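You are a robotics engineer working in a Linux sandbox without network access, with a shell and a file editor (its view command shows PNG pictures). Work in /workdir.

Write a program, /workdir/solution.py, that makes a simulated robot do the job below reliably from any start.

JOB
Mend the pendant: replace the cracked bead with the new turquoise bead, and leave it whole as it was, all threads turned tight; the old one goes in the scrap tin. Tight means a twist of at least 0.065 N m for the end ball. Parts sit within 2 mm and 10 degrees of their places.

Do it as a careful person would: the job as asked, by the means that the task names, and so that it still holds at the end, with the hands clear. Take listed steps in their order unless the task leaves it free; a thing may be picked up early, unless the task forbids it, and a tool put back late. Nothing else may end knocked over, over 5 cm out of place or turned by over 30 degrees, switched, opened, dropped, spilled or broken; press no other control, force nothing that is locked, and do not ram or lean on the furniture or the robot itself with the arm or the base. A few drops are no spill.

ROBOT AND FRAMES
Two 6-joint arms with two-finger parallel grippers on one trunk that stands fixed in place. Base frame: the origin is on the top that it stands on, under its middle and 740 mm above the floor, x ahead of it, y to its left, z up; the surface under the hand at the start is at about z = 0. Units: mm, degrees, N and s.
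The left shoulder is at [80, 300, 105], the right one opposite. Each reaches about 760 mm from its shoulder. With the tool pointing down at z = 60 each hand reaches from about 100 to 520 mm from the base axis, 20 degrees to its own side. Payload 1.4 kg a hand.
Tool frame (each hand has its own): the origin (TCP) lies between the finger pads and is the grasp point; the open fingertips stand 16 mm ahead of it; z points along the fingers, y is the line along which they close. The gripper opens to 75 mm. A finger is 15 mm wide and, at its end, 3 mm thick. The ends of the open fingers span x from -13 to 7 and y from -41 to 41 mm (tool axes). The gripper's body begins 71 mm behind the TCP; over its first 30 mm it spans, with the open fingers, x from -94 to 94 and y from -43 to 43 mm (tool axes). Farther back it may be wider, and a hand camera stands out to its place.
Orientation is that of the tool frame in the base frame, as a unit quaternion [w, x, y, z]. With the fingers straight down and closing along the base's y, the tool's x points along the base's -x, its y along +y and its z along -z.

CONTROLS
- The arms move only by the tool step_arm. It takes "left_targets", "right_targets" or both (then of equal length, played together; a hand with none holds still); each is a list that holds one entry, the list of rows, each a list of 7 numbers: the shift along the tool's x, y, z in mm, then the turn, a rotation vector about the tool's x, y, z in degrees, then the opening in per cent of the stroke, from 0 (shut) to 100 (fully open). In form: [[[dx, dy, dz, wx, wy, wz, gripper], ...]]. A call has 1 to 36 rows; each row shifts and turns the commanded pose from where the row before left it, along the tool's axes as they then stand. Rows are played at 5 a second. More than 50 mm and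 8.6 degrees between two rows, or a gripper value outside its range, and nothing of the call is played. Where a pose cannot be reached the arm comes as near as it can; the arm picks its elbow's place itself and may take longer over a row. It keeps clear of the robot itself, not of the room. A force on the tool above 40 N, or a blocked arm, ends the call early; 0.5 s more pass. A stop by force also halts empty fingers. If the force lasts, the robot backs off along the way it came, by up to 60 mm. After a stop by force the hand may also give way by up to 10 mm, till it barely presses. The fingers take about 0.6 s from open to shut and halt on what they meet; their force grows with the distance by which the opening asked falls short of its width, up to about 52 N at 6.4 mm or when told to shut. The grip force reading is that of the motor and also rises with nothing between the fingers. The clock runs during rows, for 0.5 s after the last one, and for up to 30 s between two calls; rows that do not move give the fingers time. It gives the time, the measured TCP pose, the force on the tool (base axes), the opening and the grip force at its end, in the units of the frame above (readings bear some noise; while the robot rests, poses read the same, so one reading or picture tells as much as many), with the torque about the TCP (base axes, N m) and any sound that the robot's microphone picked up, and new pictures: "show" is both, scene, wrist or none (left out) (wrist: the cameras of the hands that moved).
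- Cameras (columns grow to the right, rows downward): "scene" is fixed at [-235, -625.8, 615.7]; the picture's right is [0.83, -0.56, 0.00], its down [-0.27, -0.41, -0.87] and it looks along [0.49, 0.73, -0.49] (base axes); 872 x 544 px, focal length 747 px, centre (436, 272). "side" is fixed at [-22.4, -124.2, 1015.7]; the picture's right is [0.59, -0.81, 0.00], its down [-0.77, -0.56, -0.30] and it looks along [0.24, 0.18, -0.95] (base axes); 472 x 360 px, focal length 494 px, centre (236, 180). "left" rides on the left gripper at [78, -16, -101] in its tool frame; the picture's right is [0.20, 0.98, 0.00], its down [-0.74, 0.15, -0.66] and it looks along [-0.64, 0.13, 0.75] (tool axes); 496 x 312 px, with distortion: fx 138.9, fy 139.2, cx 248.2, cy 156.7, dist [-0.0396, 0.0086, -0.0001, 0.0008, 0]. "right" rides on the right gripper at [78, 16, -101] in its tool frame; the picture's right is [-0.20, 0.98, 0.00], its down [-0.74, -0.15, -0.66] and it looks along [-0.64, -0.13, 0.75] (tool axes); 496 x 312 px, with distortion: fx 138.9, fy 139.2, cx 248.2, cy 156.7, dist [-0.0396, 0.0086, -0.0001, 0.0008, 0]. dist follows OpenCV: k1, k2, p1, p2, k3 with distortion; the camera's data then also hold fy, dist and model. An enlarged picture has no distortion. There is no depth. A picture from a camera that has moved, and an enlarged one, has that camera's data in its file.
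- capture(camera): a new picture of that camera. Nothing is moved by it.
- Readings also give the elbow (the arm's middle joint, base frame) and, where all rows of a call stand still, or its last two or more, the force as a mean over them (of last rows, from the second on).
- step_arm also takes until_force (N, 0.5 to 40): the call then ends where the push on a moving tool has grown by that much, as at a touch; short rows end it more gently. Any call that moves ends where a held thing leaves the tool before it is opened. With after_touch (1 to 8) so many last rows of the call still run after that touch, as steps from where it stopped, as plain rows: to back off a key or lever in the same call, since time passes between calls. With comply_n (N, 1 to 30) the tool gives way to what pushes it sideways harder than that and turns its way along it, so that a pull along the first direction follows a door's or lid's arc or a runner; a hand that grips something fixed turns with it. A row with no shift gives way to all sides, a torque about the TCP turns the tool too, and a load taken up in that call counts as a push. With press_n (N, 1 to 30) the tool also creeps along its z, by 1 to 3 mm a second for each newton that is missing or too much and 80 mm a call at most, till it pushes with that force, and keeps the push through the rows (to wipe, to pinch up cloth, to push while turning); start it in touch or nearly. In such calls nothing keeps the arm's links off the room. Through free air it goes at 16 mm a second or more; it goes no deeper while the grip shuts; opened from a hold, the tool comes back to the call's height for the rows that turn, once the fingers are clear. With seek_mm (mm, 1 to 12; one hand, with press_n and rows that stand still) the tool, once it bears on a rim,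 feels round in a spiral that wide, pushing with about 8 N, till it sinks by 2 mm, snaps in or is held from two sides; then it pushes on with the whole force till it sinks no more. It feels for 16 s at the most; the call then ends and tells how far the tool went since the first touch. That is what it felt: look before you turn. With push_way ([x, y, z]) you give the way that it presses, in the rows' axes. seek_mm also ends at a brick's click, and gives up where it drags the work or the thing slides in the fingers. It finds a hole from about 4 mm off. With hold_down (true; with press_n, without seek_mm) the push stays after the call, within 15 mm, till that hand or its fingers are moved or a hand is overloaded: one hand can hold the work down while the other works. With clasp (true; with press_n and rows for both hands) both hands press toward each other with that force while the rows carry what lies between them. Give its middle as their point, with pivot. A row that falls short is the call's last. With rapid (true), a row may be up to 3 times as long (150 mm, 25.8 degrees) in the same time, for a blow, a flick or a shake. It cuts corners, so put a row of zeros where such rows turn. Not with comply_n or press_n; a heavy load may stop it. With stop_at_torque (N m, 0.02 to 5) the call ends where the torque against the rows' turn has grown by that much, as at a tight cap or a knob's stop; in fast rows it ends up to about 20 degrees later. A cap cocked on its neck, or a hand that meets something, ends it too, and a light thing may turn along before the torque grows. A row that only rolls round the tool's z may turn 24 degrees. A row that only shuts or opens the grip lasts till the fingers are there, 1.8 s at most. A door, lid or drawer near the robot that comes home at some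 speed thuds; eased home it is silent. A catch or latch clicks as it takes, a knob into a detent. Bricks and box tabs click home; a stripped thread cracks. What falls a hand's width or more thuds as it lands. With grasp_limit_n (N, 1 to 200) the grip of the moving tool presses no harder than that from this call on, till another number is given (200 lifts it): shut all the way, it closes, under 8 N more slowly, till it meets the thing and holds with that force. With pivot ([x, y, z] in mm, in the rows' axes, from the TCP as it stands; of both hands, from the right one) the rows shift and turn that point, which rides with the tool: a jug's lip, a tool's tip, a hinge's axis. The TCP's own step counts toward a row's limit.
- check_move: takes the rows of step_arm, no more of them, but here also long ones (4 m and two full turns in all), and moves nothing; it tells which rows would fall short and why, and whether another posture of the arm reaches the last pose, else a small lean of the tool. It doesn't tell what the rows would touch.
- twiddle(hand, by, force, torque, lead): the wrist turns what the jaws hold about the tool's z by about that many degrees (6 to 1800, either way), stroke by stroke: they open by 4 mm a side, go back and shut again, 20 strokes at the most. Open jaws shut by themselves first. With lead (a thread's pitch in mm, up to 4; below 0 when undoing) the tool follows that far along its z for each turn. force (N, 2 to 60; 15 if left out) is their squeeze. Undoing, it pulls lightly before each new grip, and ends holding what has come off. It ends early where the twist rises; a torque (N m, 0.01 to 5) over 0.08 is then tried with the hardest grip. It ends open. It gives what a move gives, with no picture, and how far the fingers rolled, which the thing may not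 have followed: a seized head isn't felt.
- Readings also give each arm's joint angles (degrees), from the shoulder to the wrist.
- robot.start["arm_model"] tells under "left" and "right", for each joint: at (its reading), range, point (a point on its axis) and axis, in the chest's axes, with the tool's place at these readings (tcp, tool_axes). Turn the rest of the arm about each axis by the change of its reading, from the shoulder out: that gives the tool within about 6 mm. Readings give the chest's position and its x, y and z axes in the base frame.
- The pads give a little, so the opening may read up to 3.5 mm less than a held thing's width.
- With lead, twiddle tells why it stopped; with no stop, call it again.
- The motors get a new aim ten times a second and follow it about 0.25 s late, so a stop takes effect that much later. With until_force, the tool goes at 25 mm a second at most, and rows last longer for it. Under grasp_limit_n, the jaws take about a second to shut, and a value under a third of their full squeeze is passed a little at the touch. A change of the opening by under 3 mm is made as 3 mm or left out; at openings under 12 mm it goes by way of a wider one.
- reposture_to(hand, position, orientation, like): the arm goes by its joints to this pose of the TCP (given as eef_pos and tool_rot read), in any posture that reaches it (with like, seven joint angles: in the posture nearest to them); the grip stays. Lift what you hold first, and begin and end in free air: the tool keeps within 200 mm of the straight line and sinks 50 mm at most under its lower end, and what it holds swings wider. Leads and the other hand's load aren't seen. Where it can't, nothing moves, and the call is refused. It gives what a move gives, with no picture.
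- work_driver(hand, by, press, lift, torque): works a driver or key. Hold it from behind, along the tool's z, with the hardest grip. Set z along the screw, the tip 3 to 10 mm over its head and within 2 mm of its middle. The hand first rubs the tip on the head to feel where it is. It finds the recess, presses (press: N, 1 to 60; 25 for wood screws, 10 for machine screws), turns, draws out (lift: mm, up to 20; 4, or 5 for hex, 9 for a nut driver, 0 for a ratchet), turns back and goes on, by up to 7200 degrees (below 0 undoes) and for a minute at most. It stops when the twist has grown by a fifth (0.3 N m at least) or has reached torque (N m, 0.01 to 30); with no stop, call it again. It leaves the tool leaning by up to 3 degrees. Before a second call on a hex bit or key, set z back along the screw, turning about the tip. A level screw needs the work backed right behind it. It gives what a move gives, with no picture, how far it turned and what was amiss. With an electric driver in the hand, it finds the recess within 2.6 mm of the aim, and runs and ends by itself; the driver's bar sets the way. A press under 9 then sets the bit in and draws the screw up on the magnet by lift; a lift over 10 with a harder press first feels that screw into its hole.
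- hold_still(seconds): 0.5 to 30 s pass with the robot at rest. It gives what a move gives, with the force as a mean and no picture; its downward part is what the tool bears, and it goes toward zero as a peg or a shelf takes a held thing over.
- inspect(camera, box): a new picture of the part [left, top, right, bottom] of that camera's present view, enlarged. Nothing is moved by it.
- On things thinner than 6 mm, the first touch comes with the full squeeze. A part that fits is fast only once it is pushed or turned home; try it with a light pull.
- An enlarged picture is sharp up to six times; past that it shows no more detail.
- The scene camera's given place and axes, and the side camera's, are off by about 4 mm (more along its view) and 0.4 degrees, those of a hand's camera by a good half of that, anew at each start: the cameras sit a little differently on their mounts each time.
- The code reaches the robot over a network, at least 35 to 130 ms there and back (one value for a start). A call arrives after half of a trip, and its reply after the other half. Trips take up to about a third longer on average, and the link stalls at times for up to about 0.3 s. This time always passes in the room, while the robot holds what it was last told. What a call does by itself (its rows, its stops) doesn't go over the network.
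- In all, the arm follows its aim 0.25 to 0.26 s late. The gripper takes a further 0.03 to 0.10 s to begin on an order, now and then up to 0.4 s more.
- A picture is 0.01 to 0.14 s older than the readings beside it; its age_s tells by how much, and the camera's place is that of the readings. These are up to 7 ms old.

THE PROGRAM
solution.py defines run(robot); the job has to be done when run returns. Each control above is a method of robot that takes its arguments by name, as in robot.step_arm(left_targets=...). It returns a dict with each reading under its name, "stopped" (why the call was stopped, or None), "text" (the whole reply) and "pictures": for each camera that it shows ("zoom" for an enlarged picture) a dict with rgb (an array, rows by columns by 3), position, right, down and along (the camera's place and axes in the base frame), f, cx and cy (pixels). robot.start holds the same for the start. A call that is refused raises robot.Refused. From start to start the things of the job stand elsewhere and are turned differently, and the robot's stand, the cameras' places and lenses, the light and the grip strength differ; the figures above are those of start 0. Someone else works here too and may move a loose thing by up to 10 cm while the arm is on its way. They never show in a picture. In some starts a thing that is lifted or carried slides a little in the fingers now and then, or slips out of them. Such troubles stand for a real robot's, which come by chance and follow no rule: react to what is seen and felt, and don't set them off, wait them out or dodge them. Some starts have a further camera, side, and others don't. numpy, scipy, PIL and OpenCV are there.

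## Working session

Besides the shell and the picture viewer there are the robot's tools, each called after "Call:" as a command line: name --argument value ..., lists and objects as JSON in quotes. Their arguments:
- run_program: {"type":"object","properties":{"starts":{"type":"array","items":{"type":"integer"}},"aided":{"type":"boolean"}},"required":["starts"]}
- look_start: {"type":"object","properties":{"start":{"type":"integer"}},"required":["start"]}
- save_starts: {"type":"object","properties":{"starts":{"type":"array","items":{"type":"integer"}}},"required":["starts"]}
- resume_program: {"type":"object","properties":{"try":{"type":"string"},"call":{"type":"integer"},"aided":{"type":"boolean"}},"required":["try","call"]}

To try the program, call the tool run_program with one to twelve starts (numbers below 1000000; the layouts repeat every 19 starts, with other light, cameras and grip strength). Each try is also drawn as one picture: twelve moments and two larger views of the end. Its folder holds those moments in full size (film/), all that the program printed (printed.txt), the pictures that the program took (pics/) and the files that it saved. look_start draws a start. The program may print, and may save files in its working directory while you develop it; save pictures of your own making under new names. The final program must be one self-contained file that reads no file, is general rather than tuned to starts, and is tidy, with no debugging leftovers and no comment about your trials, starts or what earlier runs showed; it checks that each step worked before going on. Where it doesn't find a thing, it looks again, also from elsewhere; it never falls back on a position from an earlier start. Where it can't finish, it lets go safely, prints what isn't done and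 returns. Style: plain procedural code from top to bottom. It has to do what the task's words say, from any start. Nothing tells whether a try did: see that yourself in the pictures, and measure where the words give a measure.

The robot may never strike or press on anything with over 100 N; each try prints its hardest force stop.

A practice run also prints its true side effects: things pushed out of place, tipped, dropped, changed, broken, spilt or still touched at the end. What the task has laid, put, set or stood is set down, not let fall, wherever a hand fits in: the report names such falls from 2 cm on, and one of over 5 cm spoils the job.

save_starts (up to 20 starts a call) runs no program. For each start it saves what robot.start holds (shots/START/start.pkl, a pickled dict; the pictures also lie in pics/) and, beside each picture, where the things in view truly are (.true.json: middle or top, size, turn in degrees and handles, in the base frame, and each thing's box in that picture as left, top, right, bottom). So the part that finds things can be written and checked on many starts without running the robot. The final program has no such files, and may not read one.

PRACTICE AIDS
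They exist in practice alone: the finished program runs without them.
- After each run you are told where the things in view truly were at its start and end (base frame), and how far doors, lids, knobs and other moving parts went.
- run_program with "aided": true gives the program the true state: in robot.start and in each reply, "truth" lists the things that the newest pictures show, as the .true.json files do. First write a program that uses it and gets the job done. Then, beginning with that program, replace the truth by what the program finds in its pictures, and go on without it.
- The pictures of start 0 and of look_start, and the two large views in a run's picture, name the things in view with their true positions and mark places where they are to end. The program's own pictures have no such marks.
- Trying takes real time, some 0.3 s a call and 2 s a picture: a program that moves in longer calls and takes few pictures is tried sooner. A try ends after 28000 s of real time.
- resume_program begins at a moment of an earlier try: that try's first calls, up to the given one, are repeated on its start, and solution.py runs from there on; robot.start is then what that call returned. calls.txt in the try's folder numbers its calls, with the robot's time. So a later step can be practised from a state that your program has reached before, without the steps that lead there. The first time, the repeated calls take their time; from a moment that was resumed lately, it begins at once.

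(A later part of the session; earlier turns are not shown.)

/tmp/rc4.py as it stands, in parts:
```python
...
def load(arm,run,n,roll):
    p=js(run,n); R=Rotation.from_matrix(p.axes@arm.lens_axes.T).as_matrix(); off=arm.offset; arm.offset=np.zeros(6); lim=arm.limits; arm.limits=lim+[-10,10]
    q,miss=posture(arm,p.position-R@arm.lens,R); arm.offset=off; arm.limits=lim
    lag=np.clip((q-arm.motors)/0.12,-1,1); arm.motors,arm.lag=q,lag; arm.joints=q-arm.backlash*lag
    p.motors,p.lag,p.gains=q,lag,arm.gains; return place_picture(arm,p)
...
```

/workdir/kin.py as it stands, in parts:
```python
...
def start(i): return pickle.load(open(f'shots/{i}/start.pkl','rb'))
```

Call:
run_program --starts '[112,113,114,115,116,117,118,119,120,121,122,123]'

```text
start 112: the program ran to its end; ended at 1012 s after 752 calls; force stops 0; side effects: none; picture: runs/045_start112/film.png
truly, at the start (base frame, mm): pendant clamp middle [131.0, 76.0, 63.0], turned -83.0 degrees; onyx bead middle [131.0, 76.0, 66.0], turned -83.0 degrees; spacer bead middle [131.0, 76.0, 79.0], turned -83.0 degrees; turquoise bead middle [238.0, 279.0, 16.0], turned -142.0 degrees; amber bead middle [131.0, 76.0, 112.0], turned -83.0 degrees; end ball middle [131.0, 76.0, 126.0], turned -83.0 degrees; cracked bead middle [131.0, 76.0, 94.0], turned -83.0 degrees; scrap tin top [276.0, -17.0, 4.0], turned 72.0 degrees; bead tray middle [269.0, 250.0, 7.0], turned -89.0 degrees; leaflet middle [505.0, -12.0, 133.0], turned -106.0 degrees; scrap tin middle [276.0, -17.0, 9.0], turned 72.0 degrees; plate tray middle [305.0, 245.0, -303.0], turned -90.0 degrees
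truly, at the end (base frame, mm): pendant clamp middle [131.0, 76.0, 63.0], turned -83.0 degrees; onyx bead middle [131.0, 76.0, 65.0], turned -83.0 degrees; spacer bead middle [131.0, 76.0, 79.0], turned -84.0 degrees; turquoise bead middle [131.0, 76.0, 94.0], turned 144.0 degrees; amber bead middle [131.0, 76.0, 112.0], turned -84.0 degrees; end ball middle [131.0, 76.0, 126.0], turned -111.0 degrees; cracked bead middle [278.0, -14.0, 14.0], turned -26.0 degrees; scrap tin top [276.0, -17.0, 4.0], turned 72.0 degrees; bead tray middle [269.0, 250.0, 7.0], turned -89.0 degrees; scrap tin middle [276.0, -17.0, 9.0], turned 72.0 degrees; leaflet middle [505.0, -12.0, 133.0], turned -106.0 degrees
The pendant is mended; the twist read at the end ball was 0.14 N m.

start 113: the program ran to its end; ended at 1109 s after 788 calls; force stops 0; side effects: none; picture: runs/045_start113/film.png
truly, at the start (base frame, mm): pendant clamp middle [212.0, 41.0, 63.0], turned -62.0 degrees; onyx bead middle [212.0, 41.0, 66.0], turned -62.0 degrees; spacer bead middle [212.0, 41.0, 79.0], turned -62.0 degrees; turquoise bead middle [242.0, 146.0, 16.0], turned 72.0 degrees; amber bead middle [212.0, 41.0, 112.0], turned -62.0 degrees; end ball middle [212.0, 41.0, 126.0], turned -62.0 degrees; cracked bead middle [212.0, 41.0, 94.0], turned -62.0 degrees; scrap tin top [257.0, -119.0, 4.0], turned -114.0 degrees; bead tray middle [270.0, 190.0, 7.0], turned -90.0 degrees; leaflet middle [485.0, 76.0, 133.0], turned -101.0 degrees; scrap tin middle [257.0, -119.0, 9.0], turned -114.0 degrees
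truly, at the end (base frame, mm): pendant clamp middle [212.0, 41.0, 63.0], turned -63.0 degrees; onyx bead middle [212.0, 41.0, 65.0], turned -63.0 degrees; spacer bead middle [212.0, 41.0, 79.0], turned -64.0 degrees; turquoise bead middle [212.0, 41.0, 94.0], turned 102.0 degrees; amber bead middle [212.0, 41.0, 112.0], turned 120.0 degrees; end ball middle [212.0, 41.0, 126.0], turned -94.0 degrees; cracked bead middle [259.0, -108.0, 14.0], turned -133.0 degrees; scrap tin top [257.0, -119.0, 4.0], turned -114.0 degrees; bead tray middle [270.0, 190.0, 7.0], turned -90.0 degrees; scrap tin middle [257.0, -119.0, 9.0], turned -114.0 degrees; leaflet middle [485.0, 76.0, 133.0], turned -101.0 degrees
The pendant is mended; the twist read at the end ball was 0.14 N m.

start 114: the program ran to its end; ended at 1071 s after 819 calls; force stops 0; side effects: none; picture: runs/045_start114/film.png
truly, at the start (base frame, mm): pendant clamp middle [116.0, 39.0, 63.0], turned -113.0 degrees; onyx bead middle [116.0, 39.0, 66.0], turned -113.0 degrees; spacer bead middle [116.0, 39.0, 79.0], turned -113.0 degrees; turquoise bead middle [262.0, 144.0, 16.0], turned 157.0 degrees; amber bead middle [116.0, 39.0, 112.0], turned -113.0 degrees; end ball middle [116.0, 39.0, 126.0], turned -113.0 degrees; cracked bead middle [116.0, 39.0, 94.0], turned -113.0 degrees; scrap tin top [285.0, -114.0, 4.0], turned -109.0 degrees; bead tray middle [255.0, 193.0, 7.0], turned -90.0 degrees; scrap tin middle [285.0, -114.0, 9.0], turned -109.0 degrees; leaflet middle [517.0, -8.0, 133.0], turned -95.0 degrees
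truly, at the end (base frame, mm): pendant clamp middle [116.0, 39.0, 63.0], turned -113.0 degrees; onyx bead middle [116.0, 39.0, 65.0], turned -114.0 degrees; spacer bead middle [116.0, 39.0, 79.0], turned -114.0 degrees; turquoise bead middle [116.0, 40.0, 94.0], turned 167.0 degrees; amber bead middle [116.0, 39.0, 112.0], turned 172.0 degrees; end ball middle [116.0, 39.0, 126.0], turned -162.0 degrees; cracked bead middle [283.0, -116.0, 14.0], turned 8.0 degrees; scrap tin top [285.0, -115.0, 4.0], turned -109.0 degrees; bead tray middle [255.0, 194.0, 7.0], turned -90.0 degrees; scrap tin middle [285.0, -115.0, 9.0], turned -109.0 degrees; leaflet middle [517.0, -8.0, 133.0], turned -95.0 degrees
Setback: the amber bead isn't where it was
The pendant is mended; the twist read at the end ball was 0.12 N m.

start 115: the program ran to its end; ended at 1060 s after 772 calls; force stops 0; side effects: none; picture: runs/045_start115/film.png
truly, at the start (base frame, mm): pendant clamp middle [261.0, 102.0, 63.0], turned -82.0 degrees; onyx bead middle [261.0, 102.0, 66.0], turned -82.0 degrees; spacer bead middle [261.0, 102.0, 79.0], turned -82.0 degrees; turquoise bead middle [216.0, 189.0, 16.0], turned 40.0 degrees; amber bead middle [261.0, 102.0, 112.0], turned -82.0 degrees; end ball middle [261.0, 102.0, 126.0], turned -82.0 degrees; cracked bead middle [261.0, 102.0, 94.0], turned -82.0 degrees; scrap tin top [207.0, -84.0, 4.0], turned -97.0 degrees; bead tray middle [220.0, 240.0, 7.0], turned -90.0 degrees; leaflet middle [425.0, 145.0, 133.0], turned -93.0 degrees; scrap tin middle [207.0, -84.0, 9.0], turned -97.0 degrees
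truly, at the end (base frame, mm): pendant clamp middle [260.0, 102.0, 63.0], turned -82.0 degrees; onyx bead middle [260.0, 103.0, 65.0], turned -83.0 degrees; spacer bead middle [260.0, 103.0, 79.0], turned -84.0 degrees; turquoise bead middle [260.0, 102.0, 94.0], turned -81.0 degrees; amber bead middle [260.0, 102.0, 112.0], turned -84.0 degrees; end ball middle [260.0, 102.0, 126.0], turned -131.0 degrees; cracked bead middle [207.0, -82.0, 14.0], turned -134.0 degrees; scrap tin top [207.0, -84.0, 4.0], turned -97.0 degrees; bead tray middle [220.0, 238.0, 7.0], turned -90.0 degrees; leaflet middle [425.0, 145.0, 133.0], turned -93.0 degrees; scrap tin middle [207.0, -84.0, 9.0], turned -97.0 degrees
The pendant is mended; the twist read at the end ball was 0.12 N m.

start 116: the program ran to its end; ended at 1051 s after 778 calls; force stops 0; side effects: none; picture: runs/045_start116/film.png
truly, at the start (base frame, mm): pendant clamp middle [144.0, 61.0, 63.0], turned -111.0 degrees; onyx bead middle [144.0, 61.0, 66.0], turned -111.0 degrees; spacer bead middle [144.0, 61.0, 79.0], turned -111.0 degrees; turquoise bead middle [242.0, 165.0, 16.0], turned -121.0 degrees; amber bead middle [144.0, 61.0, 112.0], turned -111.0 degrees; end ball middle [144.0, 61.0, 126.0], turned -111.0 degrees; cracked bead middle [144.0, 61.0, 94.0], turned -111.0 degrees; scrap tin top [283.0, -64.0, 4.0], turned -179.0 degrees; bead tray middle [270.0, 190.0, 7.0], turned -90.0 degrees; scrap tin middle [283.0, -64.0, 9.0], turned -179.0 degrees; leaflet middle [513.0, -74.0, 133.0], turned -106.0 degrees
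truly, at the end (base frame, mm): pendant clamp middle [144.0, 62.0, 63.0], turned -111.0 degrees; onyx bead middle [143.0, 62.0, 65.0], turned -112.0 degrees; spacer bead middle [143.0, 62.0, 79.0], turned -113.0 degrees; turquoise bead middle [143.0, 62.0, 94.0], turned 164.0 degrees; amber bead middle [143.0, 62.0, 112.0], turned -113.0 degrees; end ball middle [144.0, 62.0, 126.0], turned -168.0 degrees; cracked bead middle [282.0, -58.0, 14.0], turned -127.0 degrees; scrap tin top [285.0, -63.0, 4.0], turned -179.0 degrees; bead tray middle [270.0, 190.0, 7.0], turned -90.0 degrees; scrap tin middle [285.0, -63.0, 9.0], turned -179.0 degrees
The pendant is mended; the twist read at the end ball was 0.15 N m.

start 117: the program ran to its end; ended at 1162 s after 838 calls; force stops 0; side effects: none; picture: runs/045_start117/film.png
truly, at the start (base frame, mm): pendant clamp middle [173.0, -44.0, 63.0], turned -88.0 degrees; onyx bead middle [173.0, -44.0, 66.0], turned -88.0 degrees; spacer bead middle [173.0, -44.0, 79.0], turned -88.0 degrees; turquoise bead middle [188.0, 163.0, 16.0], turned -21.0 degrees; amber bead middle [173.0, -44.0, 112.0], turned -88.0 degrees; end ball middle [173.0, -44.0, 126.0], turned -88.0 degrees; cracked bead middle [173.0, -44.0, 94.0], turned -88.0 degrees; scrap tin top [200.0, -163.0, 4.0], turned -97.0 degrees; scrap tin middle [200.0, -163.0, 9.0], turned -97.0 degrees; bead tray middle [216.0, 143.0, 7.0], turned -94.0 degrees; leaflet middle [411.0, 15.0, 133.0], turned -89.0 degrees
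truly, at the end (base frame, mm): pendant clamp middle [173.0, -44.0, 63.0], turned -88.0 degrees; onyx bead middle [172.0, -44.0, 65.0], turned -89.0 degrees; spacer bead middle [172.0, -44.0, 79.0], turned -90.0 degrees; turquoise bead middle [173.0, -44.0, 94.0], turned 70.0 degrees; amber bead middle [173.0, -44.0, 112.0], turned -90.0 degrees; end ball middle [173.0, -44.0, 126.0], turned -103.0 degrees; cracked bead middle [200.0, -166.0, 14.0], turned -162.0 degrees; scrap tin top [200.0, -163.0, 4.0], turned -97.0 degrees; scrap tin middle [200.0, -163.0, 9.0], turned -97.0 degrees; leaflet middle [411.0, 15.0, 133.0], turned -89.0 degrees; bead tray middle [216.0, 143.0, 7.0], turned -94.0 degrees
Setback: row 28 steps farther than a row can; nothing moved
The pendant is mended; the twist read at the end ball was 0.13 N m.

start 118: the program ran to its end; ended at 1128 s after 845 calls; force stops 0; side effects: none; picture: runs/045_start118/film.png
truly, at the start (base frame, mm): pendant clamp middle [435.0, 160.0, 63.0], turned 141.0 degrees; onyx bead middle [435.0, 160.0, 66.0], turned 141.0 degrees; spacer bead middle [435.0, 160.0, 79.0], turned 141.0 degrees; turquoise bead middle [582.0, 50.0, 16.0], turned -84.0 degrees; amber bead middle [435.0, 160.0, 112.0], turned 141.0 degrees; end ball middle [435.0, 160.0, 126.0], turned 141.0 degrees; cracked bead middle [435.0, 160.0, 94.0], turned 141.0 degrees; scrap tin top [292.0, 59.0, 4.0], turned 152.0 degrees; leaflet middle [345.0, -162.0, 133.0], turned -177.0 degrees; scrap tin middle [292.0, 59.0, 9.0], turned 152.0 degrees; bead tray middle [587.0, 48.0, 7.0], turned -171.0 degrees
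truly, at the end (base frame, mm): pendant clamp middle [434.0, 160.0, 63.0], turned 141.0 degrees; onyx bead middle [435.0, 160.0, 65.0], turned 140.0 degrees; spacer bead middle [434.0, 160.0, 79.0], turned 140.0 degrees; turquoise bead middle [435.0, 159.0, 94.0], turned -66.0 degrees; amber bead middle [435.0, 159.0, 112.0], turned 82.0 degrees; end ball middle [434.0, 160.0, 126.0], turned 81.0 degrees; cracked bead middle [290.0, 63.0, 14.0], turned 137.0 degrees; scrap tin top [292.0, 59.0, 4.0], turned 152.0 degrees; leaflet middle [345.0, -162.0, 133.0], turned -177.0 degrees; scrap tin middle [292.0, 59.0, 9.0], turned 152.0 degrees; bead tray middle [588.0, 48.0, 7.0], turned -171.0 degrees
The pendant is mended; the twist read at the end ball was 0.14 N m.

start 119: the program ran to its end; ended at 1081 s after 772 calls; force stops 0; side effects: none; picture: runs/045_start119/film.png
truly, at the start (base frame, mm): pendant clamp middle [151.0, 97.0, 63.0], turned -101.0 degrees; onyx bead middle [151.0, 97.0, 66.0], turned -101.0 degrees; spacer bead middle [151.0, 97.0, 79.0], turned -101.0 degrees; turquoise bead middle [211.0, 240.0, 16.0], turned -111.0 degrees; amber bead middle [151.0, 97.0, 112.0], turned -101.0 degrees; end ball middle [151.0, 97.0, 126.0], turned -101.0 degrees; cracked bead middle [151.0, 97.0, 94.0], turned -101.0 degrees; scrap tin top [174.0, -64.0, 4.0], turned -107.0 degrees; leaflet middle [404.0, 185.0, 133.0], turned -90.0 degrees; bead tray middle [206.0, 252.0, 7.0], turned -83.0 degrees; scrap tin middle [174.0, -64.0, 9.0], turned -107.0 degrees
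truly, at the end (base frame, mm): pendant clamp middle [152.0, 97.0, 63.0], turned -101.0 degrees; onyx bead middle [152.0, 97.0, 65.0], turned -101.0 degrees; spacer bead middle [152.0, 97.0, 79.0], turned -102.0 degrees; turquoise bead middle [152.0, 97.0, 94.0], turned -105.0 degrees; amber bead middle [152.0, 97.0, 112.0], turned -120.0 degrees; end ball middle [152.0, 97.0, 126.0], turned -144.0 degrees; cracked bead middle [174.0, -65.0, 14.0], turned -145.0 degrees; scrap tin top [174.0, -64.0, 4.0], turned -107.0 degrees; bead tray middle [206.0, 252.0, 7.0], turned -83.0 degrees; leaflet middle [404.0, 185.0, 133.0], turned -90.0 degrees; scrap tin middle [174.0, -64.0, 9.0], turned -107.0 degrees
The pendant is mended; the twist read at the end ball was 0.12 N m.

start 120: the program ran to its end; ended at 1464 s after 1275 calls; force stops 0; side effects: none; picture: runs/045_start120/film.png
truly, at the start (base frame, mm): pendant clamp middle [129.0, -28.0, 63.0], turned -63.0 degrees; onyx bead middle [129.0, -28.0, 66.0], turned -63.0 degrees; spacer bead middle [129.0, -28.0, 79.0], turned -63.0 degrees; turquoise bead middle [319.0, 138.0, 10.0], turned -6.0 degrees; amber bead middle [129.0, -28.0, 112.0], turned -63.0 degrees; end ball middle [129.0, -28.0, 126.0], turned -63.0 degrees; cracked bead middle [129.0, -28.0, 94.0], turned -63.0 degrees; scrap tin top [223.0, -186.0, 4.0], turned -60.0 degrees; scrap tin middle [223.0, -186.0, 9.0], turned -60.0 degrees; bead tray middle [226.0, 129.0, 7.0], turned -99.0 degrees; leaflet middle [460.0, -73.0, 133.0], turned -91.0 degrees
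truly, at the end (base frame, mm): pendant clamp middle [129.0, -28.0, 63.0], turned -63.0 degrees; onyx bead middle [128.0, -29.0, 66.0], turned -63.0 degrees; spacer bead middle [128.0, -29.0, 79.0], turned -63.0 degrees; turquoise bead middle [200.0, 8.0, 11.0], turned 49.0 degrees; amber bead middle [225.0, -83.0, 8.0], turned -60.0 degrees; end ball middle [227.0, -24.0, 6.0], turned -142.0 degrees; cracked bead middle [224.0, -189.0, 14.0], turned -114.0 degrees; scrap tin top [223.0, -187.0, 4.0], turned -61.0 degrees; scrap tin middle [223.0, -187.0, 9.0], turned -61.0 degrees; bead tray middle [226.0, 129.0, 7.0], turned -99.0 degrees; leaflet middle [460.0, -73.0, 133.0], turned -91.0 degrees
Setback: the turquoise bead isn't where it was
Setback: stopped in row 8 (right hand): the held thing left the tool; the commanded pose is now the measured one
Setback: the turquoise bead doesn't go onto the pin
Setback: the turquoise bead doesn't go onto the pin
Setback: the turquoise bead doesn't go onto the pin
Setback: the turquoise bead doesn't go onto the pin
Not done: thread on the turquoise bead
Not done: thread on the amber bead
Not done: screw on the end ball

start 121: the program ran to its end; ended at 1064 s after 778 calls; force stops 0; side effects: none; picture: runs/045_start121/film.png
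truly, at the start (base frame, mm): pendant clamp middle [251.0, 89.0, 63.0], turned -110.0 degrees; onyx bead middle [251.0, 89.0, 66.0], turned -110.0 degrees; spacer bead middle [251.0, 89.0, 79.0], turned -110.0 degrees; turquoise bead middle [252.0, 246.0, 16.0], turned -22.0 degrees; amber bead middle [251.0, 89.0, 112.0], turned -110.0 degrees; end ball middle [251.0, 89.0, 126.0], turned -110.0 degrees; cracked bead middle [251.0, 89.0, 94.0], turned -110.0 degrees; scrap tin top [241.0, -67.0, 4.0], turned -94.0 degrees; bead tray middle [254.0, 244.0, 7.0], turned -74.0 degrees; leaflet middle [492.0, 111.0, 133.0], turned -79.0 degrees; scrap tin middle [241.0, -67.0, 9.0], turned -94.0 degrees
truly, at the end (base frame, mm): pendant clamp middle [251.0, 89.0, 63.0], turned -110.0 degrees; onyx bead middle [251.0, 90.0, 65.0], turned -111.0 degrees; spacer bead middle [251.0, 90.0, 79.0], turned -112.0 degrees; turquoise bead middle [251.0, 90.0, 94.0], turned -82.0 degrees; amber bead middle [251.0, 90.0, 112.0], turned -115.0 degrees; end ball middle [251.0, 89.0, 126.0], turned -131.0 degrees; cracked bead middle [242.0, -64.0, 14.0], turned -154.0 degrees; scrap tin top [241.0, -67.0, 4.0], turned -94.0 degrees; bead tray middle [254.0, 244.0, 7.0], turned -74.0 degrees; scrap tin middle [241.0, -67.0, 9.0], turned -94.0 degrees; leaflet middle [492.0, 111.0, 133.0], turned -79.0 degrees
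The pendant is mended; the twist read at the end ball was 0.12 N m.

start 122: the program ran to its end; ended at 1026 s after 766 calls; force stops 0; side effects: none; picture: runs/045_start122/film.png
truly, at the start (base frame, mm): pendant clamp middle [172.0, -25.0, 63.0], turned -103.0 degrees; onyx bead middle [172.0, -25.0, 66.0], turned -103.0 degrees; spacer bead middle [172.0, -25.0, 79.0], turned -103.0 degrees; turquoise bead middle [172.0, 136.0, 16.0], turned -179.0 degrees; amber bead middle [172.0, -25.0, 112.0], turned -103.0 degrees; end ball middle [172.0, -25.0, 126.0], turned -103.0 degrees; cracked bead middle [172.0, -25.0, 94.0], turned -103.0 degrees; scrap tin top [207.0, -170.0, 4.0], turned -118.0 degrees; scrap tin middle [207.0, -170.0, 9.0], turned -118.0 degrees; bead tray middle [214.0, 131.0, 7.0], turned -94.0 degrees; leaflet middle [446.0, 9.0, 133.0], turned -99.0 degrees
truly, at the end (base frame, mm): pendant clamp middle [171.0, -25.0, 63.0], turned -103.0 degrees; onyx bead middle [171.0, -25.0, 65.0], turned -104.0 degrees; spacer bead middle [171.0, -25.0, 79.0], turned -105.0 degrees; turquoise bead middle [171.0, -25.0, 94.0], turned -107.0 degrees; amber bead middle [171.0, -25.0, 112.0], turned -123.0 degrees; end ball middle [171.0, -25.0, 126.0], turned -144.0 degrees; cracked bead middle [204.0, -173.0, 14.0], turned -113.0 degrees; scrap tin top [207.0, -170.0, 4.0], turned -118.0 degrees; scrap tin middle [207.0, -170.0, 9.0], turned -118.0 degrees; bead tray middle [214.0, 131.0, 7.0], turned -94.0 degrees; leaflet middle [446.0, 9.0, 133.0], turned -99.0 degrees
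The pendant is mended; the twist read at the end ball was 0.13 N m.

start 123: the program ran to its end; ended at 1025 s after 762 calls; force stops 0; side effects: none; picture: runs/045_start123/film.png
truly, at the start (base frame, mm): pendant clamp middle [109.0, 38.0, 63.0], turned -76.0 degrees; onyx bead middle [109.0, 38.0, 66.0], turned -76.0 degrees; spacer bead middle [109.0, 38.0, 79.0], turned -76.0 degrees; turquoise bead middle [216.0, 139.0, 16.0], turned 29.0 degrees; amber bead middle [109.0, 38.0, 112.0], turned -76.0 degrees; end ball middle [109.0, 38.0, 126.0], turned -76.0 degrees; cracked bead middle [109.0, 38.0, 94.0], turned -76.0 degrees; scrap tin top [212.0, -123.0, 4.0], turned -98.0 degrees; scrap tin middle [212.0, -123.0, 9.0], turned -98.0 degrees; bead tray middle [189.0, 189.0, 7.0], turned -91.0 degrees; leaflet middle [471.0, -80.0, 133.0], turned -89.0 degrees
truly, at the end (base frame, mm): pendant clamp middle [109.0, 39.0, 63.0], turned -76.0 degrees; onyx bead middle [109.0, 39.0, 65.0], turned -77.0 degrees; spacer bead middle [109.0, 39.0, 79.0], turned -78.0 degrees; turquoise bead middle [109.0, 39.0, 94.0], turned 38.0 degrees; amber bead middle [109.0, 39.0, 112.0], turned -69.0 degrees; end ball middle [109.0, 39.0, 126.0], turned -119.0 degrees; cracked bead middle [211.0, -123.0, 14.0], turned 6.0 degrees; scrap tin top [212.0, -123.0, 4.0], turned -98.0 degrees; bead tray middle [190.0, 189.0, 7.0], turned -91.0 degrees; scrap tin middle [212.0, -123.0, 9.0], turned -98.0 degrees; leaflet middle [471.0, -80.0, 133.0], turned -89.0 degrees
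The pendant is mended; the twist read at the end ball was 0.16 N m.
```

```bash
cd /workdir && ls runs/045_start120 && ls runs/045_start120/pics | wc -l && grep -n -i "left the tool\|stopped" runs/045_start120/calls.txt | head; head -c 1500 runs/045_start120/calls.txt; cat pm.py
```

```text
calls.txt
film
film.png
pics
printed.txt
solution.py
334
1 7.0 s step_arm
2 7.1 s inspect
3 7.3 s inspect
4 9.8 s step_arm
5 11.5 s step_arm
6 13.1 s step_arm
7 14.8 s step_arm
8 16.4 s step_arm
9 18.0 s step_arm
10 19.5 s step_arm
11 19.6 s inspect
12 21.1 s inspect
13 21.2 s inspect
14 28.2 s step_arm
15 28.3 s inspect
16 29.8 s inspect
17 29.9 s inspect
18 35.6 s step_arm
19 35.8 s inspect
20 36.9 s inspect
21 37.1 s inspect
22 45.1 s step_arm
23 45.3 s inspect
24 46.6 s inspect
25 46.7 s inspect
26 52.5 s step_arm
27 52.6 s inspect
28 53.8 s inspect
29 53.9 s inspect
30 72.0 s step_arm
31 78.0 s step_arm
32 78.2 s inspect
33 78.5 s inspect
34 80.6 s step_arm
35 81.5 s step_arm
36 82.3 s step_arm
37 83.9 s step_arm
38 91.8 s step_arm
39 94.5 s step_arm
40 95.5 s step_arm
41 96.5 s step_arm
42 97.6 s step_arm
43 98.6 s step_arm
44 99.4 s step_arm
45 100.9 s step_arm
46 102.1 s step_arm
47 110.0 s step_arm
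48 112.0 s step_arm
49 112.1 s inspect
50 113.3 s step_arm
51 114.1 s step_arm
52 115.0 s step_arm
53 115.8 s step_arm
54 117.4 s step_arm
55 125.3 s step_arm
56 127.9 s step_arm
57 129.0 s step_arm
58 130.0 s step_arm
59 131.1 s step_arm
60 132.2 s step_arm
61 133.0 s step_arm
62 134.4 s step_arm
63 135.7 s step_arm
64 143.6 s step_arm
65 145.6 s step_arm
66 145.7 s inspect
67 147.1 s step_arm
68 147.9 s step_arm
69 148.7 s step_arm
70 149.6 s step_arm
71 151.4 s step_arm
72 159.3 s step_arm
73 161.9 s step_arm
74 163.0 s step_arm
75 164.0 s step_arm
76 165.0 s step_arm
77 166.1 s step_arm
78 166.9 s step_arm
79 168.3 s step_arimport sys,glob,json,cv2,numpy as np
d='runs/'+sys.argv[1]; t0,t1=map(float,sys.argv[2:4]); c=int(sys.argv[4]); sc=float(sys.argv[5]) if len(sys.argv)>5 else .5
T=[float(l.split()[1]) for l in open(d+'/calls.txt') if 'inspect' in l]
fs=sorted(glob.glob(d+'/pics/*_zoom.png'),key=lambda f:int(f.split('/')[-1].split('_')[0])); assert len(T)==len(fs),(len(T),len(fs))
ims=[]
for t,f in zip(T,fs):
    if t0<=t<=t1:
        im=cv2.resize(cv2.resize(cv2.imread(f),(496,312)),None,fx=sc,fy=sc,interpolation=cv2.INTER_AREA); cv2.putText(im,'%s %.0f'%(f.split('/')[-1][:3],t),(3,14),0,.5,(0,255,255),1); ims.append(im)
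while len(ims)%c: ims.append(ims[0]*0)
cv2.imwrite('tmp/a.png',np.vstack([np.hstack(ims[i:i+c]) for i in range(0,len(ims),c)])); print(len(ims))
```

View /workdir/runs/045_start120/film.png

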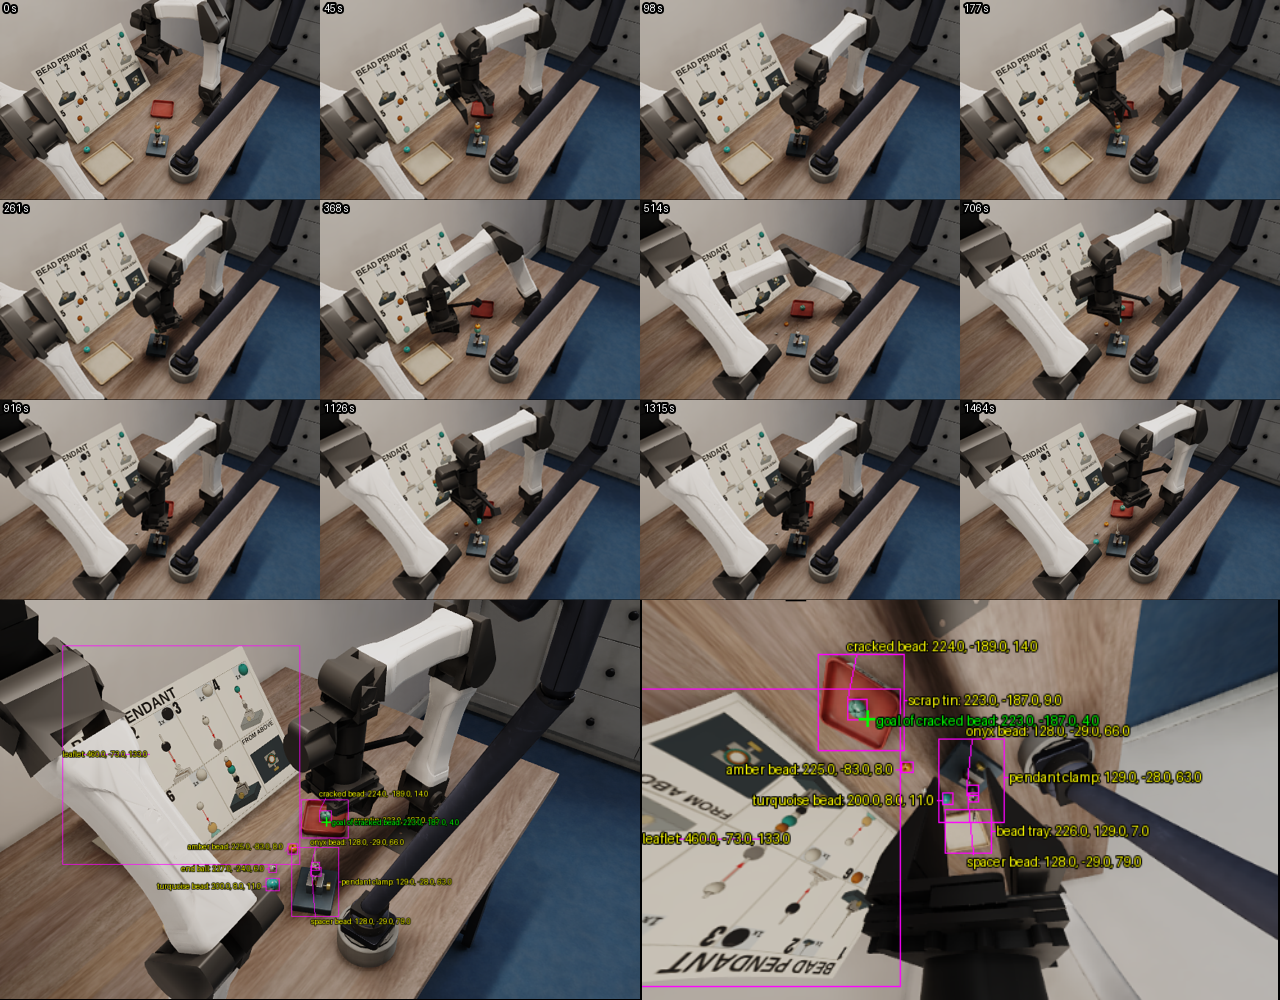

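```bash
cd /workdir && python3 pm.py 045_start120 480 760 6 0.5
```

```text
36
```

View /workdir/tmp/a.png

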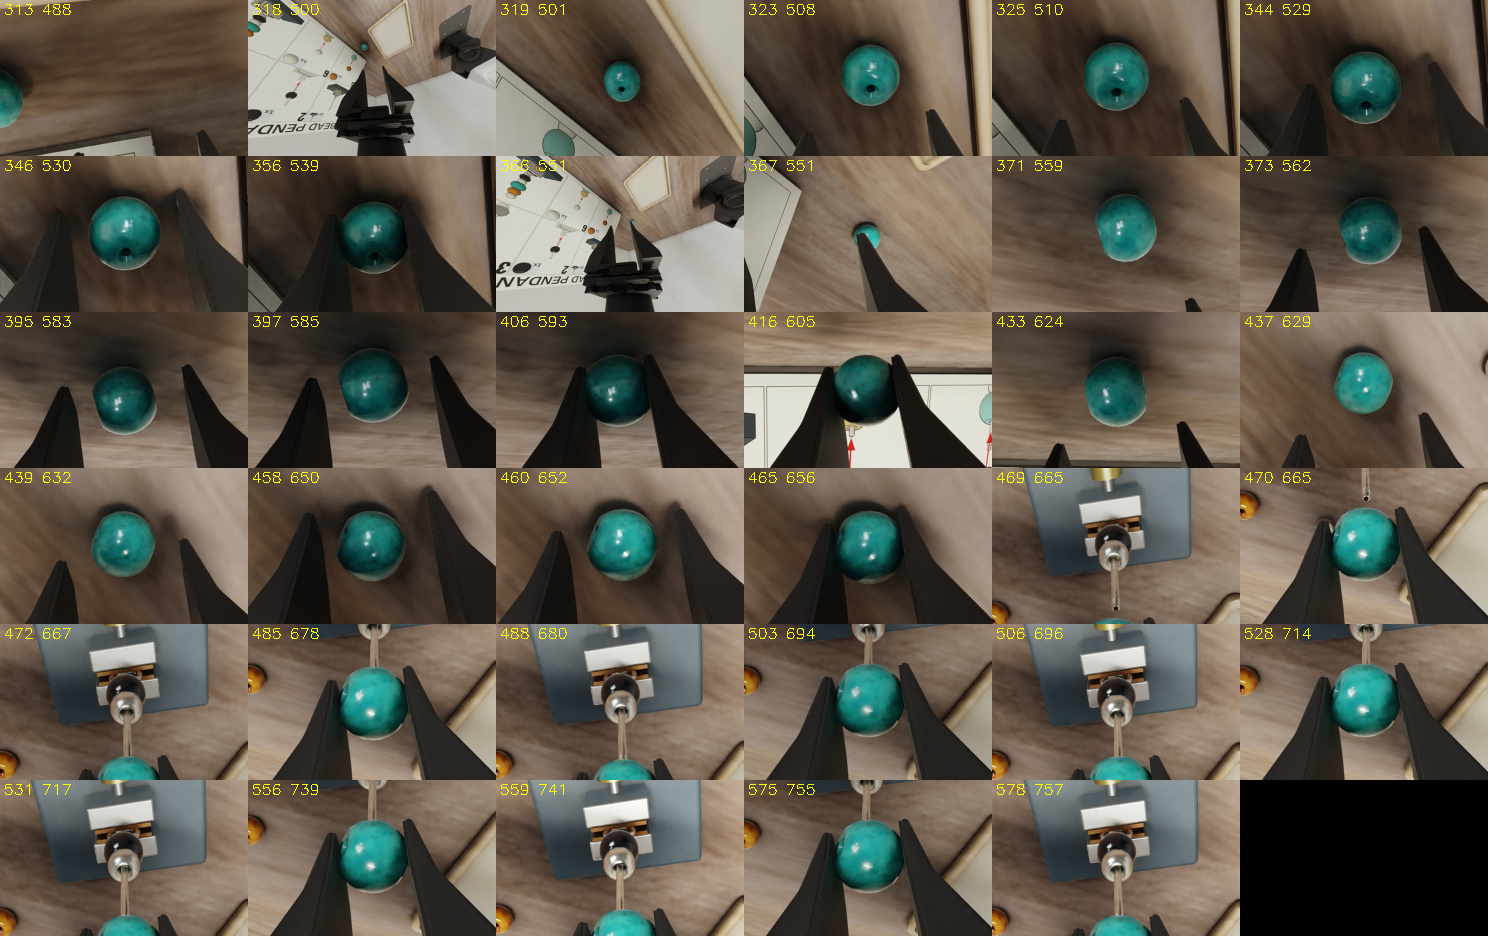

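```bash
cd /workdir && sed -n 345,372p runs/045_start120/calls.txt; cat build.sh; cat dbg.py; cat dbg2.py; cat dbg5.py; cat final.sh; ls src
```

```text
345 573.4 s step_arm
346 574.4 s step_arm
347 575.5 s step_arm
348 576.5 s step_arm
349 577.5 s step_arm
350 578.6 s step_arm
351 579.6 s step_arm
352 580.6 s step_arm
353 581.5 s step_arm
354 582.9 s step_arm
355 583.0 s inspect
356 584.8 s step_arm
357 584.9 s inspect
358 585.8 s step_arm
359 586.6 s step_arm
360 587.5 s step_arm
361 588.3 s step_arm
362 589.2 s step_arm
363 590.1 s step_arm
364 591.0 s step_arm
365 593.0 s step_arm
366 593.2 s inspect
367 595.2 s step_arm
368 595.4 s check_move
369 595.6 s check_move
370 595.7 s check_move
371 595.9 s check_move
372 596.0 s check_move
cat src/[a-z]_*.py $@ > solution.py; python lint.py
import pickle
np.set_printoptions(precision=2,suppress=True,linewidth=200)
DBG=[0]
def DEBUG(picture,parts,points,edges,match,tint,shine,tints,numbers,strength,gaps,middle):
    if LOG and parts!=[BALL]: print('   fit',DBG[0],'m%.2f'%match,' '.join('%s:%d:%.2f'%(p.name[:3],(numbers==k).sum(),tints[numbers==k].mean()) for k,p in enumerate(parts) if (numbers==k).any()),'held' if picture.blocks else '',file=LOG)
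    if LOG and parts==[BALL]: print('   ballfit',DBG[0],'m%.2f t%.2f s%.2f n%d'%(match,tint,shine,len(points)),'held' if picture.blocks else '',file=LOG)
    im=picture.rgb.copy()
    for u in edges: cv2.circle(im,(int(u[0]),int(u[1])),1,(255,0,0),-1)
    cv2.putText(im,f'{DBG[0]} {parts[-1].name} m{match:.2f} t{tint:.2f} s{shine:.2f} n{len(points)}',(4,300),0,.6,(255,255,0),2)
    cv2.imwrite(f'fit{DBG[0]:03d}.png',im[:,:,::-1]); DBG[0]+=1
def TR(robot,*names):
    if 'truth' not in robot.start: return ''
    r=robot.capture(camera='scene'); T={t['name']:t for t in r.get('truth',[]) if 'centre' in t}
    return ' '.join(f"{k[:5]}{tuple(map(int,v['centre']))}y{int(v['yaw'])}t{v['tilt']}" for k,v in T.items() if k[:3] in names)
def ST(arm): r=arm.reply; return f"F{r[arm.side+'_ft_force']} Tz{r[arm.side+'_torque'][2]} gap{arm.gap} g{r[arm.side+'_grip_force']}"
_play=play_aims; LOG=open('moves.txt','w') if __import__('os').getcwd()!='/workdir' else None
def play_aims(arm,aims,passed=(),**o):
    import inspect as I
    try: _play(arm,aims,passed,**o)
    finally:
        r=arm.reply; who='<'.join(f.function for f in I.stack()[1:6] if f.function not in ('follow','run','play_aims','carry_out'))
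        ex=[l[:150] for l in r['text'].split('\n') if not l.startswith(('left_','right_','chest','time','truth','left joints','right joints'))]
        a=forward(arm,aims[-1]+arm.offset)[0]; p=tool_pose(arm)[0]
        print(r['time'],who,len(aims)-1,'p',p,'aim-p',a-p,'slack',arm.slack,'j6 %.0f'%arm.motors[5],ST(arm),ex or '',file=LOG,flush=True)
def SAY(*a,quiet=False):
    a=[round(float(x),2) if isinstance(x,float) else x for x in a]
    print('##',*a,file=LOG,flush=True)
    if not quiet: print(*a)
def FEEL(arm,sent,gone): print('   feel sent %.1f gone %.1f'%(sent,gone),ST(arm),file=LOG,flush=True)
_search=search; SN=[0]
def search(job,pictures,pattern,around,reach,step,turns=(0.0,),allowed=None):
    r=_search(job,pictures,pattern,around,reach,step,turns,allowed)
    if LOG:
        name='leaflet' if pattern is LEAFLET else 'tray' if pattern is TRAY else 'tin' if pattern is TIN else pattern[0][0]
        SAY('search',SN[0],name,len(pictures),r[0],r[1],quiet=True)
        pickle.dump(dict(leaflet=job.leaflet,pics=[{k:v for k,v in vars(p).items() if k!='layers'} for p in pictures] if name!='leaflet' and (len(pictures)<3 or name=='tray') else None,around=around,r=r),open(f's{SN[0]:02d}_{name}.pkl','wb')); SN[0]+=1
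    return r
CMD={}
_rows=rows_through
def track(arm,aims):
    if arm.side not in CMD:
        r=arm.robot.start; CMD[arm.side]=[np.array(r[arm.side+'_eef_pos']),Rotation.from_quat(np.roll(r[arm.side+'_tool_rot'],-1)).as_matrix()]
    c=CMD[arm.side]
    for row in _rows(arm,aims)[arm.side+'_targets'][0]:
        c[0]=c[0]+c[1]@row[:3]; c[1]=c[1]@rotation(row[3:6])
_play2=play_aims
def play_aims(arm,aims,passed=(),**o):
    track(arm,aims)
    try: _play2(arm,aims,passed,**o)
    finally:
        c=CMD[arm.side]; j=arm.motors.copy()
        for _ in range(30):
            p,R,J=forward(arm,j); j=j+np.clip(np.linalg.solve(J.T@J+1e-5*np.eye(6),J.T@np.r_[c[0]-p,rotation_vector(c[1]@R.T)]),-3,3)
        print('      q',arm.motors.round(1),'cmd-q',j-arm.motors,'cmd-p',c[0]-forward(arm,arm.motors)[0],file=LOG,flush=True)
_take=take; DONE=[]
def take(job,arm,part):
    rng=np.random.default_rng(int(abs(arm.offset[1])*1e4))
    if part in job.lying and part not in DONE and (part is BALL or rng.random()<0.4):
        DONE.append(part); c=job.lying.pop(part); sp=obstacles(job,arm); job.lying[part]=c
        for _ in range(100):
            a=rng.uniform(0,6.283); p=c+rng.uniform(55,100)*np.array([np.cos(a),np.sin(a),0])
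            if length(sp[sp[:,2]<60,:2]-p[:2]).min()>30 and before_leaflet(job,p[None],50)[0] and length(p[:2])>110 and floor_at(job,p)==floor_at(job,c) and length(p[:2]-arm.points[0][:2])<540:
                job.lying[part]=p; SAY('FAKE',part.name,c,p); break
    return _take(job,arm,part)
def run(robot):
    st = pickle.load(open('/workdir/shots/23/start.pkl','rb'))
    for k in ('arm_model','pictures'): robot.start[k] = st[k]
    job = SimpleNamespace(
        arms={side: make_arm(robot, side) for side in ("left", "right")}, stack=[ONYX, SPACER, CRACKED, AMBER, BALL],
        lying={}, unsure={"pendant"}, refuted=[], leaflet=None, tray=None, tin=None, clamp=None, calibrated=False,
        ball_loose=True, lean=0.0, roll=0.0, twist=0.0)
    arm = first_look(job, robot)
    job.stack = [ONYX, SPACER]
    arm.opening = arm.gap / .75
    lift(arm, 60, 5.0); set_fingers(arm, 75)
    get_bearings(job, arm)
    job.lying[NEW] = np.array([625., 20., 15.5]); job.lying[AMBER] = np.array([322., 152., 8.]); job.lying[BALL] = np.array([349., 208., 5.7])
    job.unsure |= {AMBER, BALL}
    print(carry_out(job, arm, thread_on, NEW))
    withdraw(job, arm)
cat src/[a-z]_*.py | grep -v '^ *\(DEBUG\|SAY\|FEEL\)(' | python -c "
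import sys
s=sys.stdin.read().replace('    fit = sight_part(job, arm, part, (5.0, 4.0))','    sight_part(job, arm, part, (5.0, 4.0))')
open('solution.py','w').write(s.rstrip('\n')+'\n')"
python lint.py -u
a_head.py
b_arm.py
c_find.py
d_measure.py
e_plan.py
f_look.py
g_act.py
h_job.py
```

```bash
cd /workdir && awk '$2>525 && $2<560' runs/045_start120/calls.txt; ls runs/045_start120/film; cat runs/045_start120/printed.txt; ls shots | head -50; python3 - <<'E'
import json,glob
f=glob.glob('shots/0/pics/*side*.true.json')+glob.glob('shots/0/pics/*scene*.true.json')
print(f); print(json.dumps(json.load(open(f[0])))[:1500])
E
```

```text
302 525.3 s step_arm
303 526.3 s step_arm
304 527.1 s step_arm
305 528.6 s step_arm
306 528.7 s inspect
307 530.0 s step_arm
308 530.1 s inspect
309 531.0 s step_arm
310 531.9 s step_arm
311 532.7 s step_arm
312 533.5 s step_arm
313 534.4 s step_arm
314 535.2 s step_arm
315 536.0 s step_arm
316 536.9 s step_arm
317 538.7 s step_arm
318 538.8 s inspect
319 540.9 s step_arm
320 541.1 s check_move
321 543.6 s step_arm
322 544.5 s step_arm
323 545.5 s step_arm
324 546.9 s step_arm
325 548.0 s step_arm
326 550.7 s step_arm
327 550.8 s inspect
328 551.3 s inspect
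329 552.4 s step_arm
330 554.4 s check_move
331 559.3 s step_arm
332 559.4 s inspect
00_0s.png
01_45s.png
02_98s.png
03_177s.png
04_261s.png
05_368s.png
06_514s.png
07_706s.png
08_916s.png
09_1126s.png
10_1315s.png
11_1464s.png
Setback: the turquoise bead isn't where it was
Setback: stopped in row 8 (right hand): the held thing left the tool; the commanded pose is now the measured one
Setback: the turquoise bead doesn't go onto the pin
Setback: the turquoise bead doesn't go onto the pin
Setback: the turquoise bead doesn't go onto the pin
Setback: the turquoise bead doesn't go onto the pin
Not done: thread on the turquoise bead
Not done: thread on the amber bead
Not done: screw on the end ball
0
1
10
11
12
13
14
15
16
17
18
2
23
3
4
5
6
7
8
9
['shots/0/pics/000_side.true.json', 'shots/0/pics/000_scene.true.json']
{"time_s": 0.0, "things": [{"name": "pendant clamp", "centre": [116.0, 39.0, 63.0], "size": [90.0, 70.0, 125.0], "yaw": -113.0, "tilt": 0, "foot_top_z": [0.0, 125.0], "box": [187, 204, 237, 258]}, {"name": "onyx bead", "centre": [116.0, 39.0, 66.0], "size": [18.0, 17.0, 15.0], "yaw": -113.0, "tilt": 0, "foot_top_z": [58.0, 73.0]}, {"name": "spacer bead", "centre": [116.0, 39.0, 79.0], "size": [14.0, 13.0, 12.0], "yaw": -113.0, "tilt": 0, "foot_top_z": [73.0, 85.0]}, {"name": "turquoise bead", "centre": [262.0, 144.0, 16.0], "size": [23.0, 22.0, 19.0], "yaw": 157.0, "tilt": 0, "foot_top_z": [6.0, 25.0], "box": [208, 143, 219, 154]}, {"name": "amber bead", "centre": [116.0, 39.0, 112.0], "size": [19.0, 18.0, 16.0], "yaw": -113.0, "tilt": 0, "foot_top_z": [104.0, 120.0], "box": [204, 216, 214, 225]}, {"name": "end ball", "centre": [116.0, 39.0, 126.0], "size": [14.0, 14.0, 13.0], "yaw": -113.0, "tilt": 0, "foot_top_z": [120.0, 132.0], "box": [205, 214, 213, 222]}, {"name":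 "cracked bead", "centre": [116.0, 39.0, 94.0], "size": [23.0, 22.0, 19.0], "yaw": -113.0, "tilt": 0, "foot_top_z": [85.0, 104.0], "box": [204, 218, 216, 228]}, {"name": "scrap tin", "top": [285.0, -114.0, 4.0], "size": [84.0, 84.0], "yaw": -109.0}, {"name": "bead tray", "centre": [255.0, 193.0, 7.0], "size": [140.0, 120.0, 13.0], "yaw": -90.0, "tilt": 0, "foot_top_z": [0.0, 13.0], "box": [153, 104, 234, 178]}, {"name": "scrap tin", "centre": [285.0, -114.0, 9.0], "size": [90.0, 90.0, 18.0], "yaw": -109.0, "til
```

```bash
cd /workdir && cat > dbg6.py <<'E'
def run(robot):
    print(robot.start['text'][:1500])
    r = robot.capture(camera='scene')
    for t in r.get('truth', []):
        if 'turq' in t['name']: print(t)
E
sh build.sh dbg6.py
```

```text
undefined SAY in settle_at
undefined FEEL in feel
undefined DEBUG in measure
undefined SAY in reachable
undefined SAY in find_pendant
undefined SAY in get_bearings
undefined SAY in survey
undefined SAY in find_tin
undefined SAY in sight_tin
undefined SAY in found_on_pin
undefined SAY in find_part
undefined SAY in seen_hold
undefined SAY in touch_floor
undefined SAY in take
undefined SAY in put_down
undefined SAY in set_on_pin
undefined SAY in unscrew_ball
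undefined SAY in turn_until_tight
undefined TR in turn_until_tight
undefined SAY in thread_on
undefined SAY in carry_out
undefined TR in carry_out
```

```bash
cd /workdir && cat > dbg6.py <<'E'
def run(robot):
    print(robot.start['text'][:2500])
    for k in range(2):
        r = robot.capture(camera='right')
        for t in r.get('truth', []):
            if 'turq' in t['name']: print(t)
        robot.hold_still(seconds=1.0)
    robot.capture(camera='scene')
E
sh build.sh dbg.py dbg6.py
```

```text
(no output)
```

Call:
resume_program --try "045_start120" --call 321 --aided true

```text
start 120: the program ran to its end; ended at 547 s after 5 calls; force stops 0; side effects: none; picture: runs/046_start120/film.png
truly, at the start (base frame, mm): pendant clamp middle [129.0, -28.0, 63.0], turned -63.0 degrees; onyx bead middle [129.0, -28.0, 66.0], turned -63.0 degrees; spacer bead middle [129.0, -28.0, 79.0], turned -63.0 degrees; turquoise bead middle [319.0, 138.0, 10.0], turned -6.0 degrees; amber bead middle [129.0, -28.0, 112.0], turned -63.0 degrees; end ball middle [129.0, -28.0, 126.0], turned -63.0 degrees; cracked bead middle [129.0, -28.0, 94.0], turned -63.0 degrees; scrap tin top [223.0, -186.0, 4.0], turned -60.0 degrees; scrap tin middle [223.0, -186.0, 9.0], turned -60.0 degrees; bead tray middle [226.0, 129.0, 7.0], turned -99.0 degrees; leaflet middle [460.0, -73.0, 133.0], turned -91.0 degrees
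truly, at the end (base frame, mm): pendant clamp middle [129.0, -28.0, 63.0], turned -63.0 degrees; onyx bead middle [128.0, -29.0, 66.0], turned -63.0 degrees; spacer bead middle [128.0, -29.0, 79.0], turned -63.0 degrees; turquoise bead middle [363.0, 214.0, 11.0], turned 28.0 degrees; amber bead middle [225.0, -83.0, 8.0], turned -60.0 degrees; end ball middle [227.0, -24.0, 6.0], turned -142.0 degrees; cracked bead middle [224.0, -189.0, 14.0], turned -114.0 degrees; scrap tin top [223.0, -187.0, 4.0], turned -61.0 degrees; bead tray middle [226.0, 129.0, 7.0], turned -99.0 degrees; leaflet middle [460.0, -73.0, 133.0], turned -91.0 degrees; scrap tin middle [223.0, -187.0, 9.0], turned -61.0 degrees
time: 543.6
left_eef_pos: [358.9, 302.9, 629.1]
left_tool_rot: [0.822, -0.002, 0.57, 0.007]
left_ft_force: [1.0, -0.3, 0.3]
left_torque: [0.02, -0.02, -0.01]
left_finger_gap: 75.0
left_grip_force: 0.1
left_joint angles: [-0.5, -15.7, 0.0, 55.3, 29.9, 90.0, -0.3]
left_elbow: [8.1, 299.0, 358.9]
right_eef_pos: [316.4, 77.2, 168.2]
right_tool_rot: [0.147, -0.619, 0.768, 0.072]
right_ft_force: [-1.7, -0.6, -0.7]
right_torque: [-0.02, 0.01, 0.03]
right_finger_gap: 0.0
right_grip_force: 28.1
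right_joint angles: [56.8, 38.9, 0.0, 41.7, 80.6, 87.3, -20.6]
right_elbow: [162.1, -145.0, 309.7]
right joints allow a turn about the tool's z of: [140.0, -100.0]
chest position: [0.1, 0.0, 105.2]
chest axes: [[1.0, 0.0, 0.0], [0.0, 1.0, 0.0], [0.0, 0.0, 1.0]]
heard: thud
stopped in row 8 (right hand): the held thing left the tool; the commanded pose is now the measured one
{'name': 'turquoise bead', 'centre': [363.0, 214.0, 11.0], 'size': [23.0, 22.0, 19.0], 'yaw': 27.0, 'tilt': 77, 'foot_top_z': [-6.0, 28.0]}
{'name': 'turquoise bead', 'centre': [363.0, 214.0, 11.0], 'size': [23.0, 22.0, 19.0], 'yaw': 28.0, 'tilt': 78, 'foot_top_z': [-6.0, 28.0]}
```

```bash
cd /workdir && python3 - <<'E'
import cv2,glob,numpy as np
fs={int(f.split('/')[-1].split('_')[0]):f for f in glob.glob('runs/045_start120/pics/*_zoom.png')}
print(sorted(fs)[:90])
ims=[cv2.resize(cv2.imread(fs[k]),(496,312)) for k in (325,371,373,395,437,439)]
print(cv2.imread(fs[325]).shape)
cv2.imwrite('tmp/b.png',np.vstack([np.hstack(ims[:3]),np.hstack(ims[3:])]))
E
python3 pm.py 045_start119 560 900 8 0.38; cat src/g_act.py | sed -n 1,140p | grep -n "SAY\|def "
```

```text
[3, 4, 14, 15, 16, 19, 20, 21, 24, 25, 26, 29, 30, 31, 34, 35, 36, 41, 42, 62, 83, 103, 120, 139, 161, 178, 199, 220, 224, 226, 229, 237, 243, 261, 265, 267, 270, 277, 281, 284, 285, 302, 303, 307, 308, 313, 318, 319, 323, 325, 344, 346, 356, 366, 367, 371, 373, 395, 397, 406, 416, 433, 437, 439, 458, 460, 465, 469, 470, 472, 485, 488, 503, 506, 528, 531, 556, 559, 575, 578, 595, 598, 615, 618, 629, 637, 656, 660, 662, 680]
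(312, 496, 3)
24
8:def grip_depth(part, lean):
14:def open_gap(part):
18:def open_round(arm, part):
23:def close_on(arm, part, squeeze):
30:def lift(arm, rise, pace):
35:def seen_hold(arm, height=None):
42:    SAY('hold fit', bool(fit), quiet=bool(fit))
52:    SAY('hold', arm.held.name, height, hold, 'was', arm.hold, 'size', (lens + sight)[2], 'y', (lens - sight * lens[1] / sight[1])[2], arm.gap, quiet=height is not None or abs(hold[2] - arm.hold[2]) < 2)
56:def away_from_rims(job, arm, centre, position, axes):
63:def touch_floor(job, arm, part):
69:    SAY('floor', (position + FINGERTIPS @ axes.T)[:, 2].min(), job.lying[part][2] - part.half, quiet=True)
75:def take(job, arm, part):
98:        SAY('take', part.name, roll, lean, room, centre_of(job, part), quiet=True)
118:def free_spot(job, arm):
134:def hover_over(job, arm, place, floor):
```

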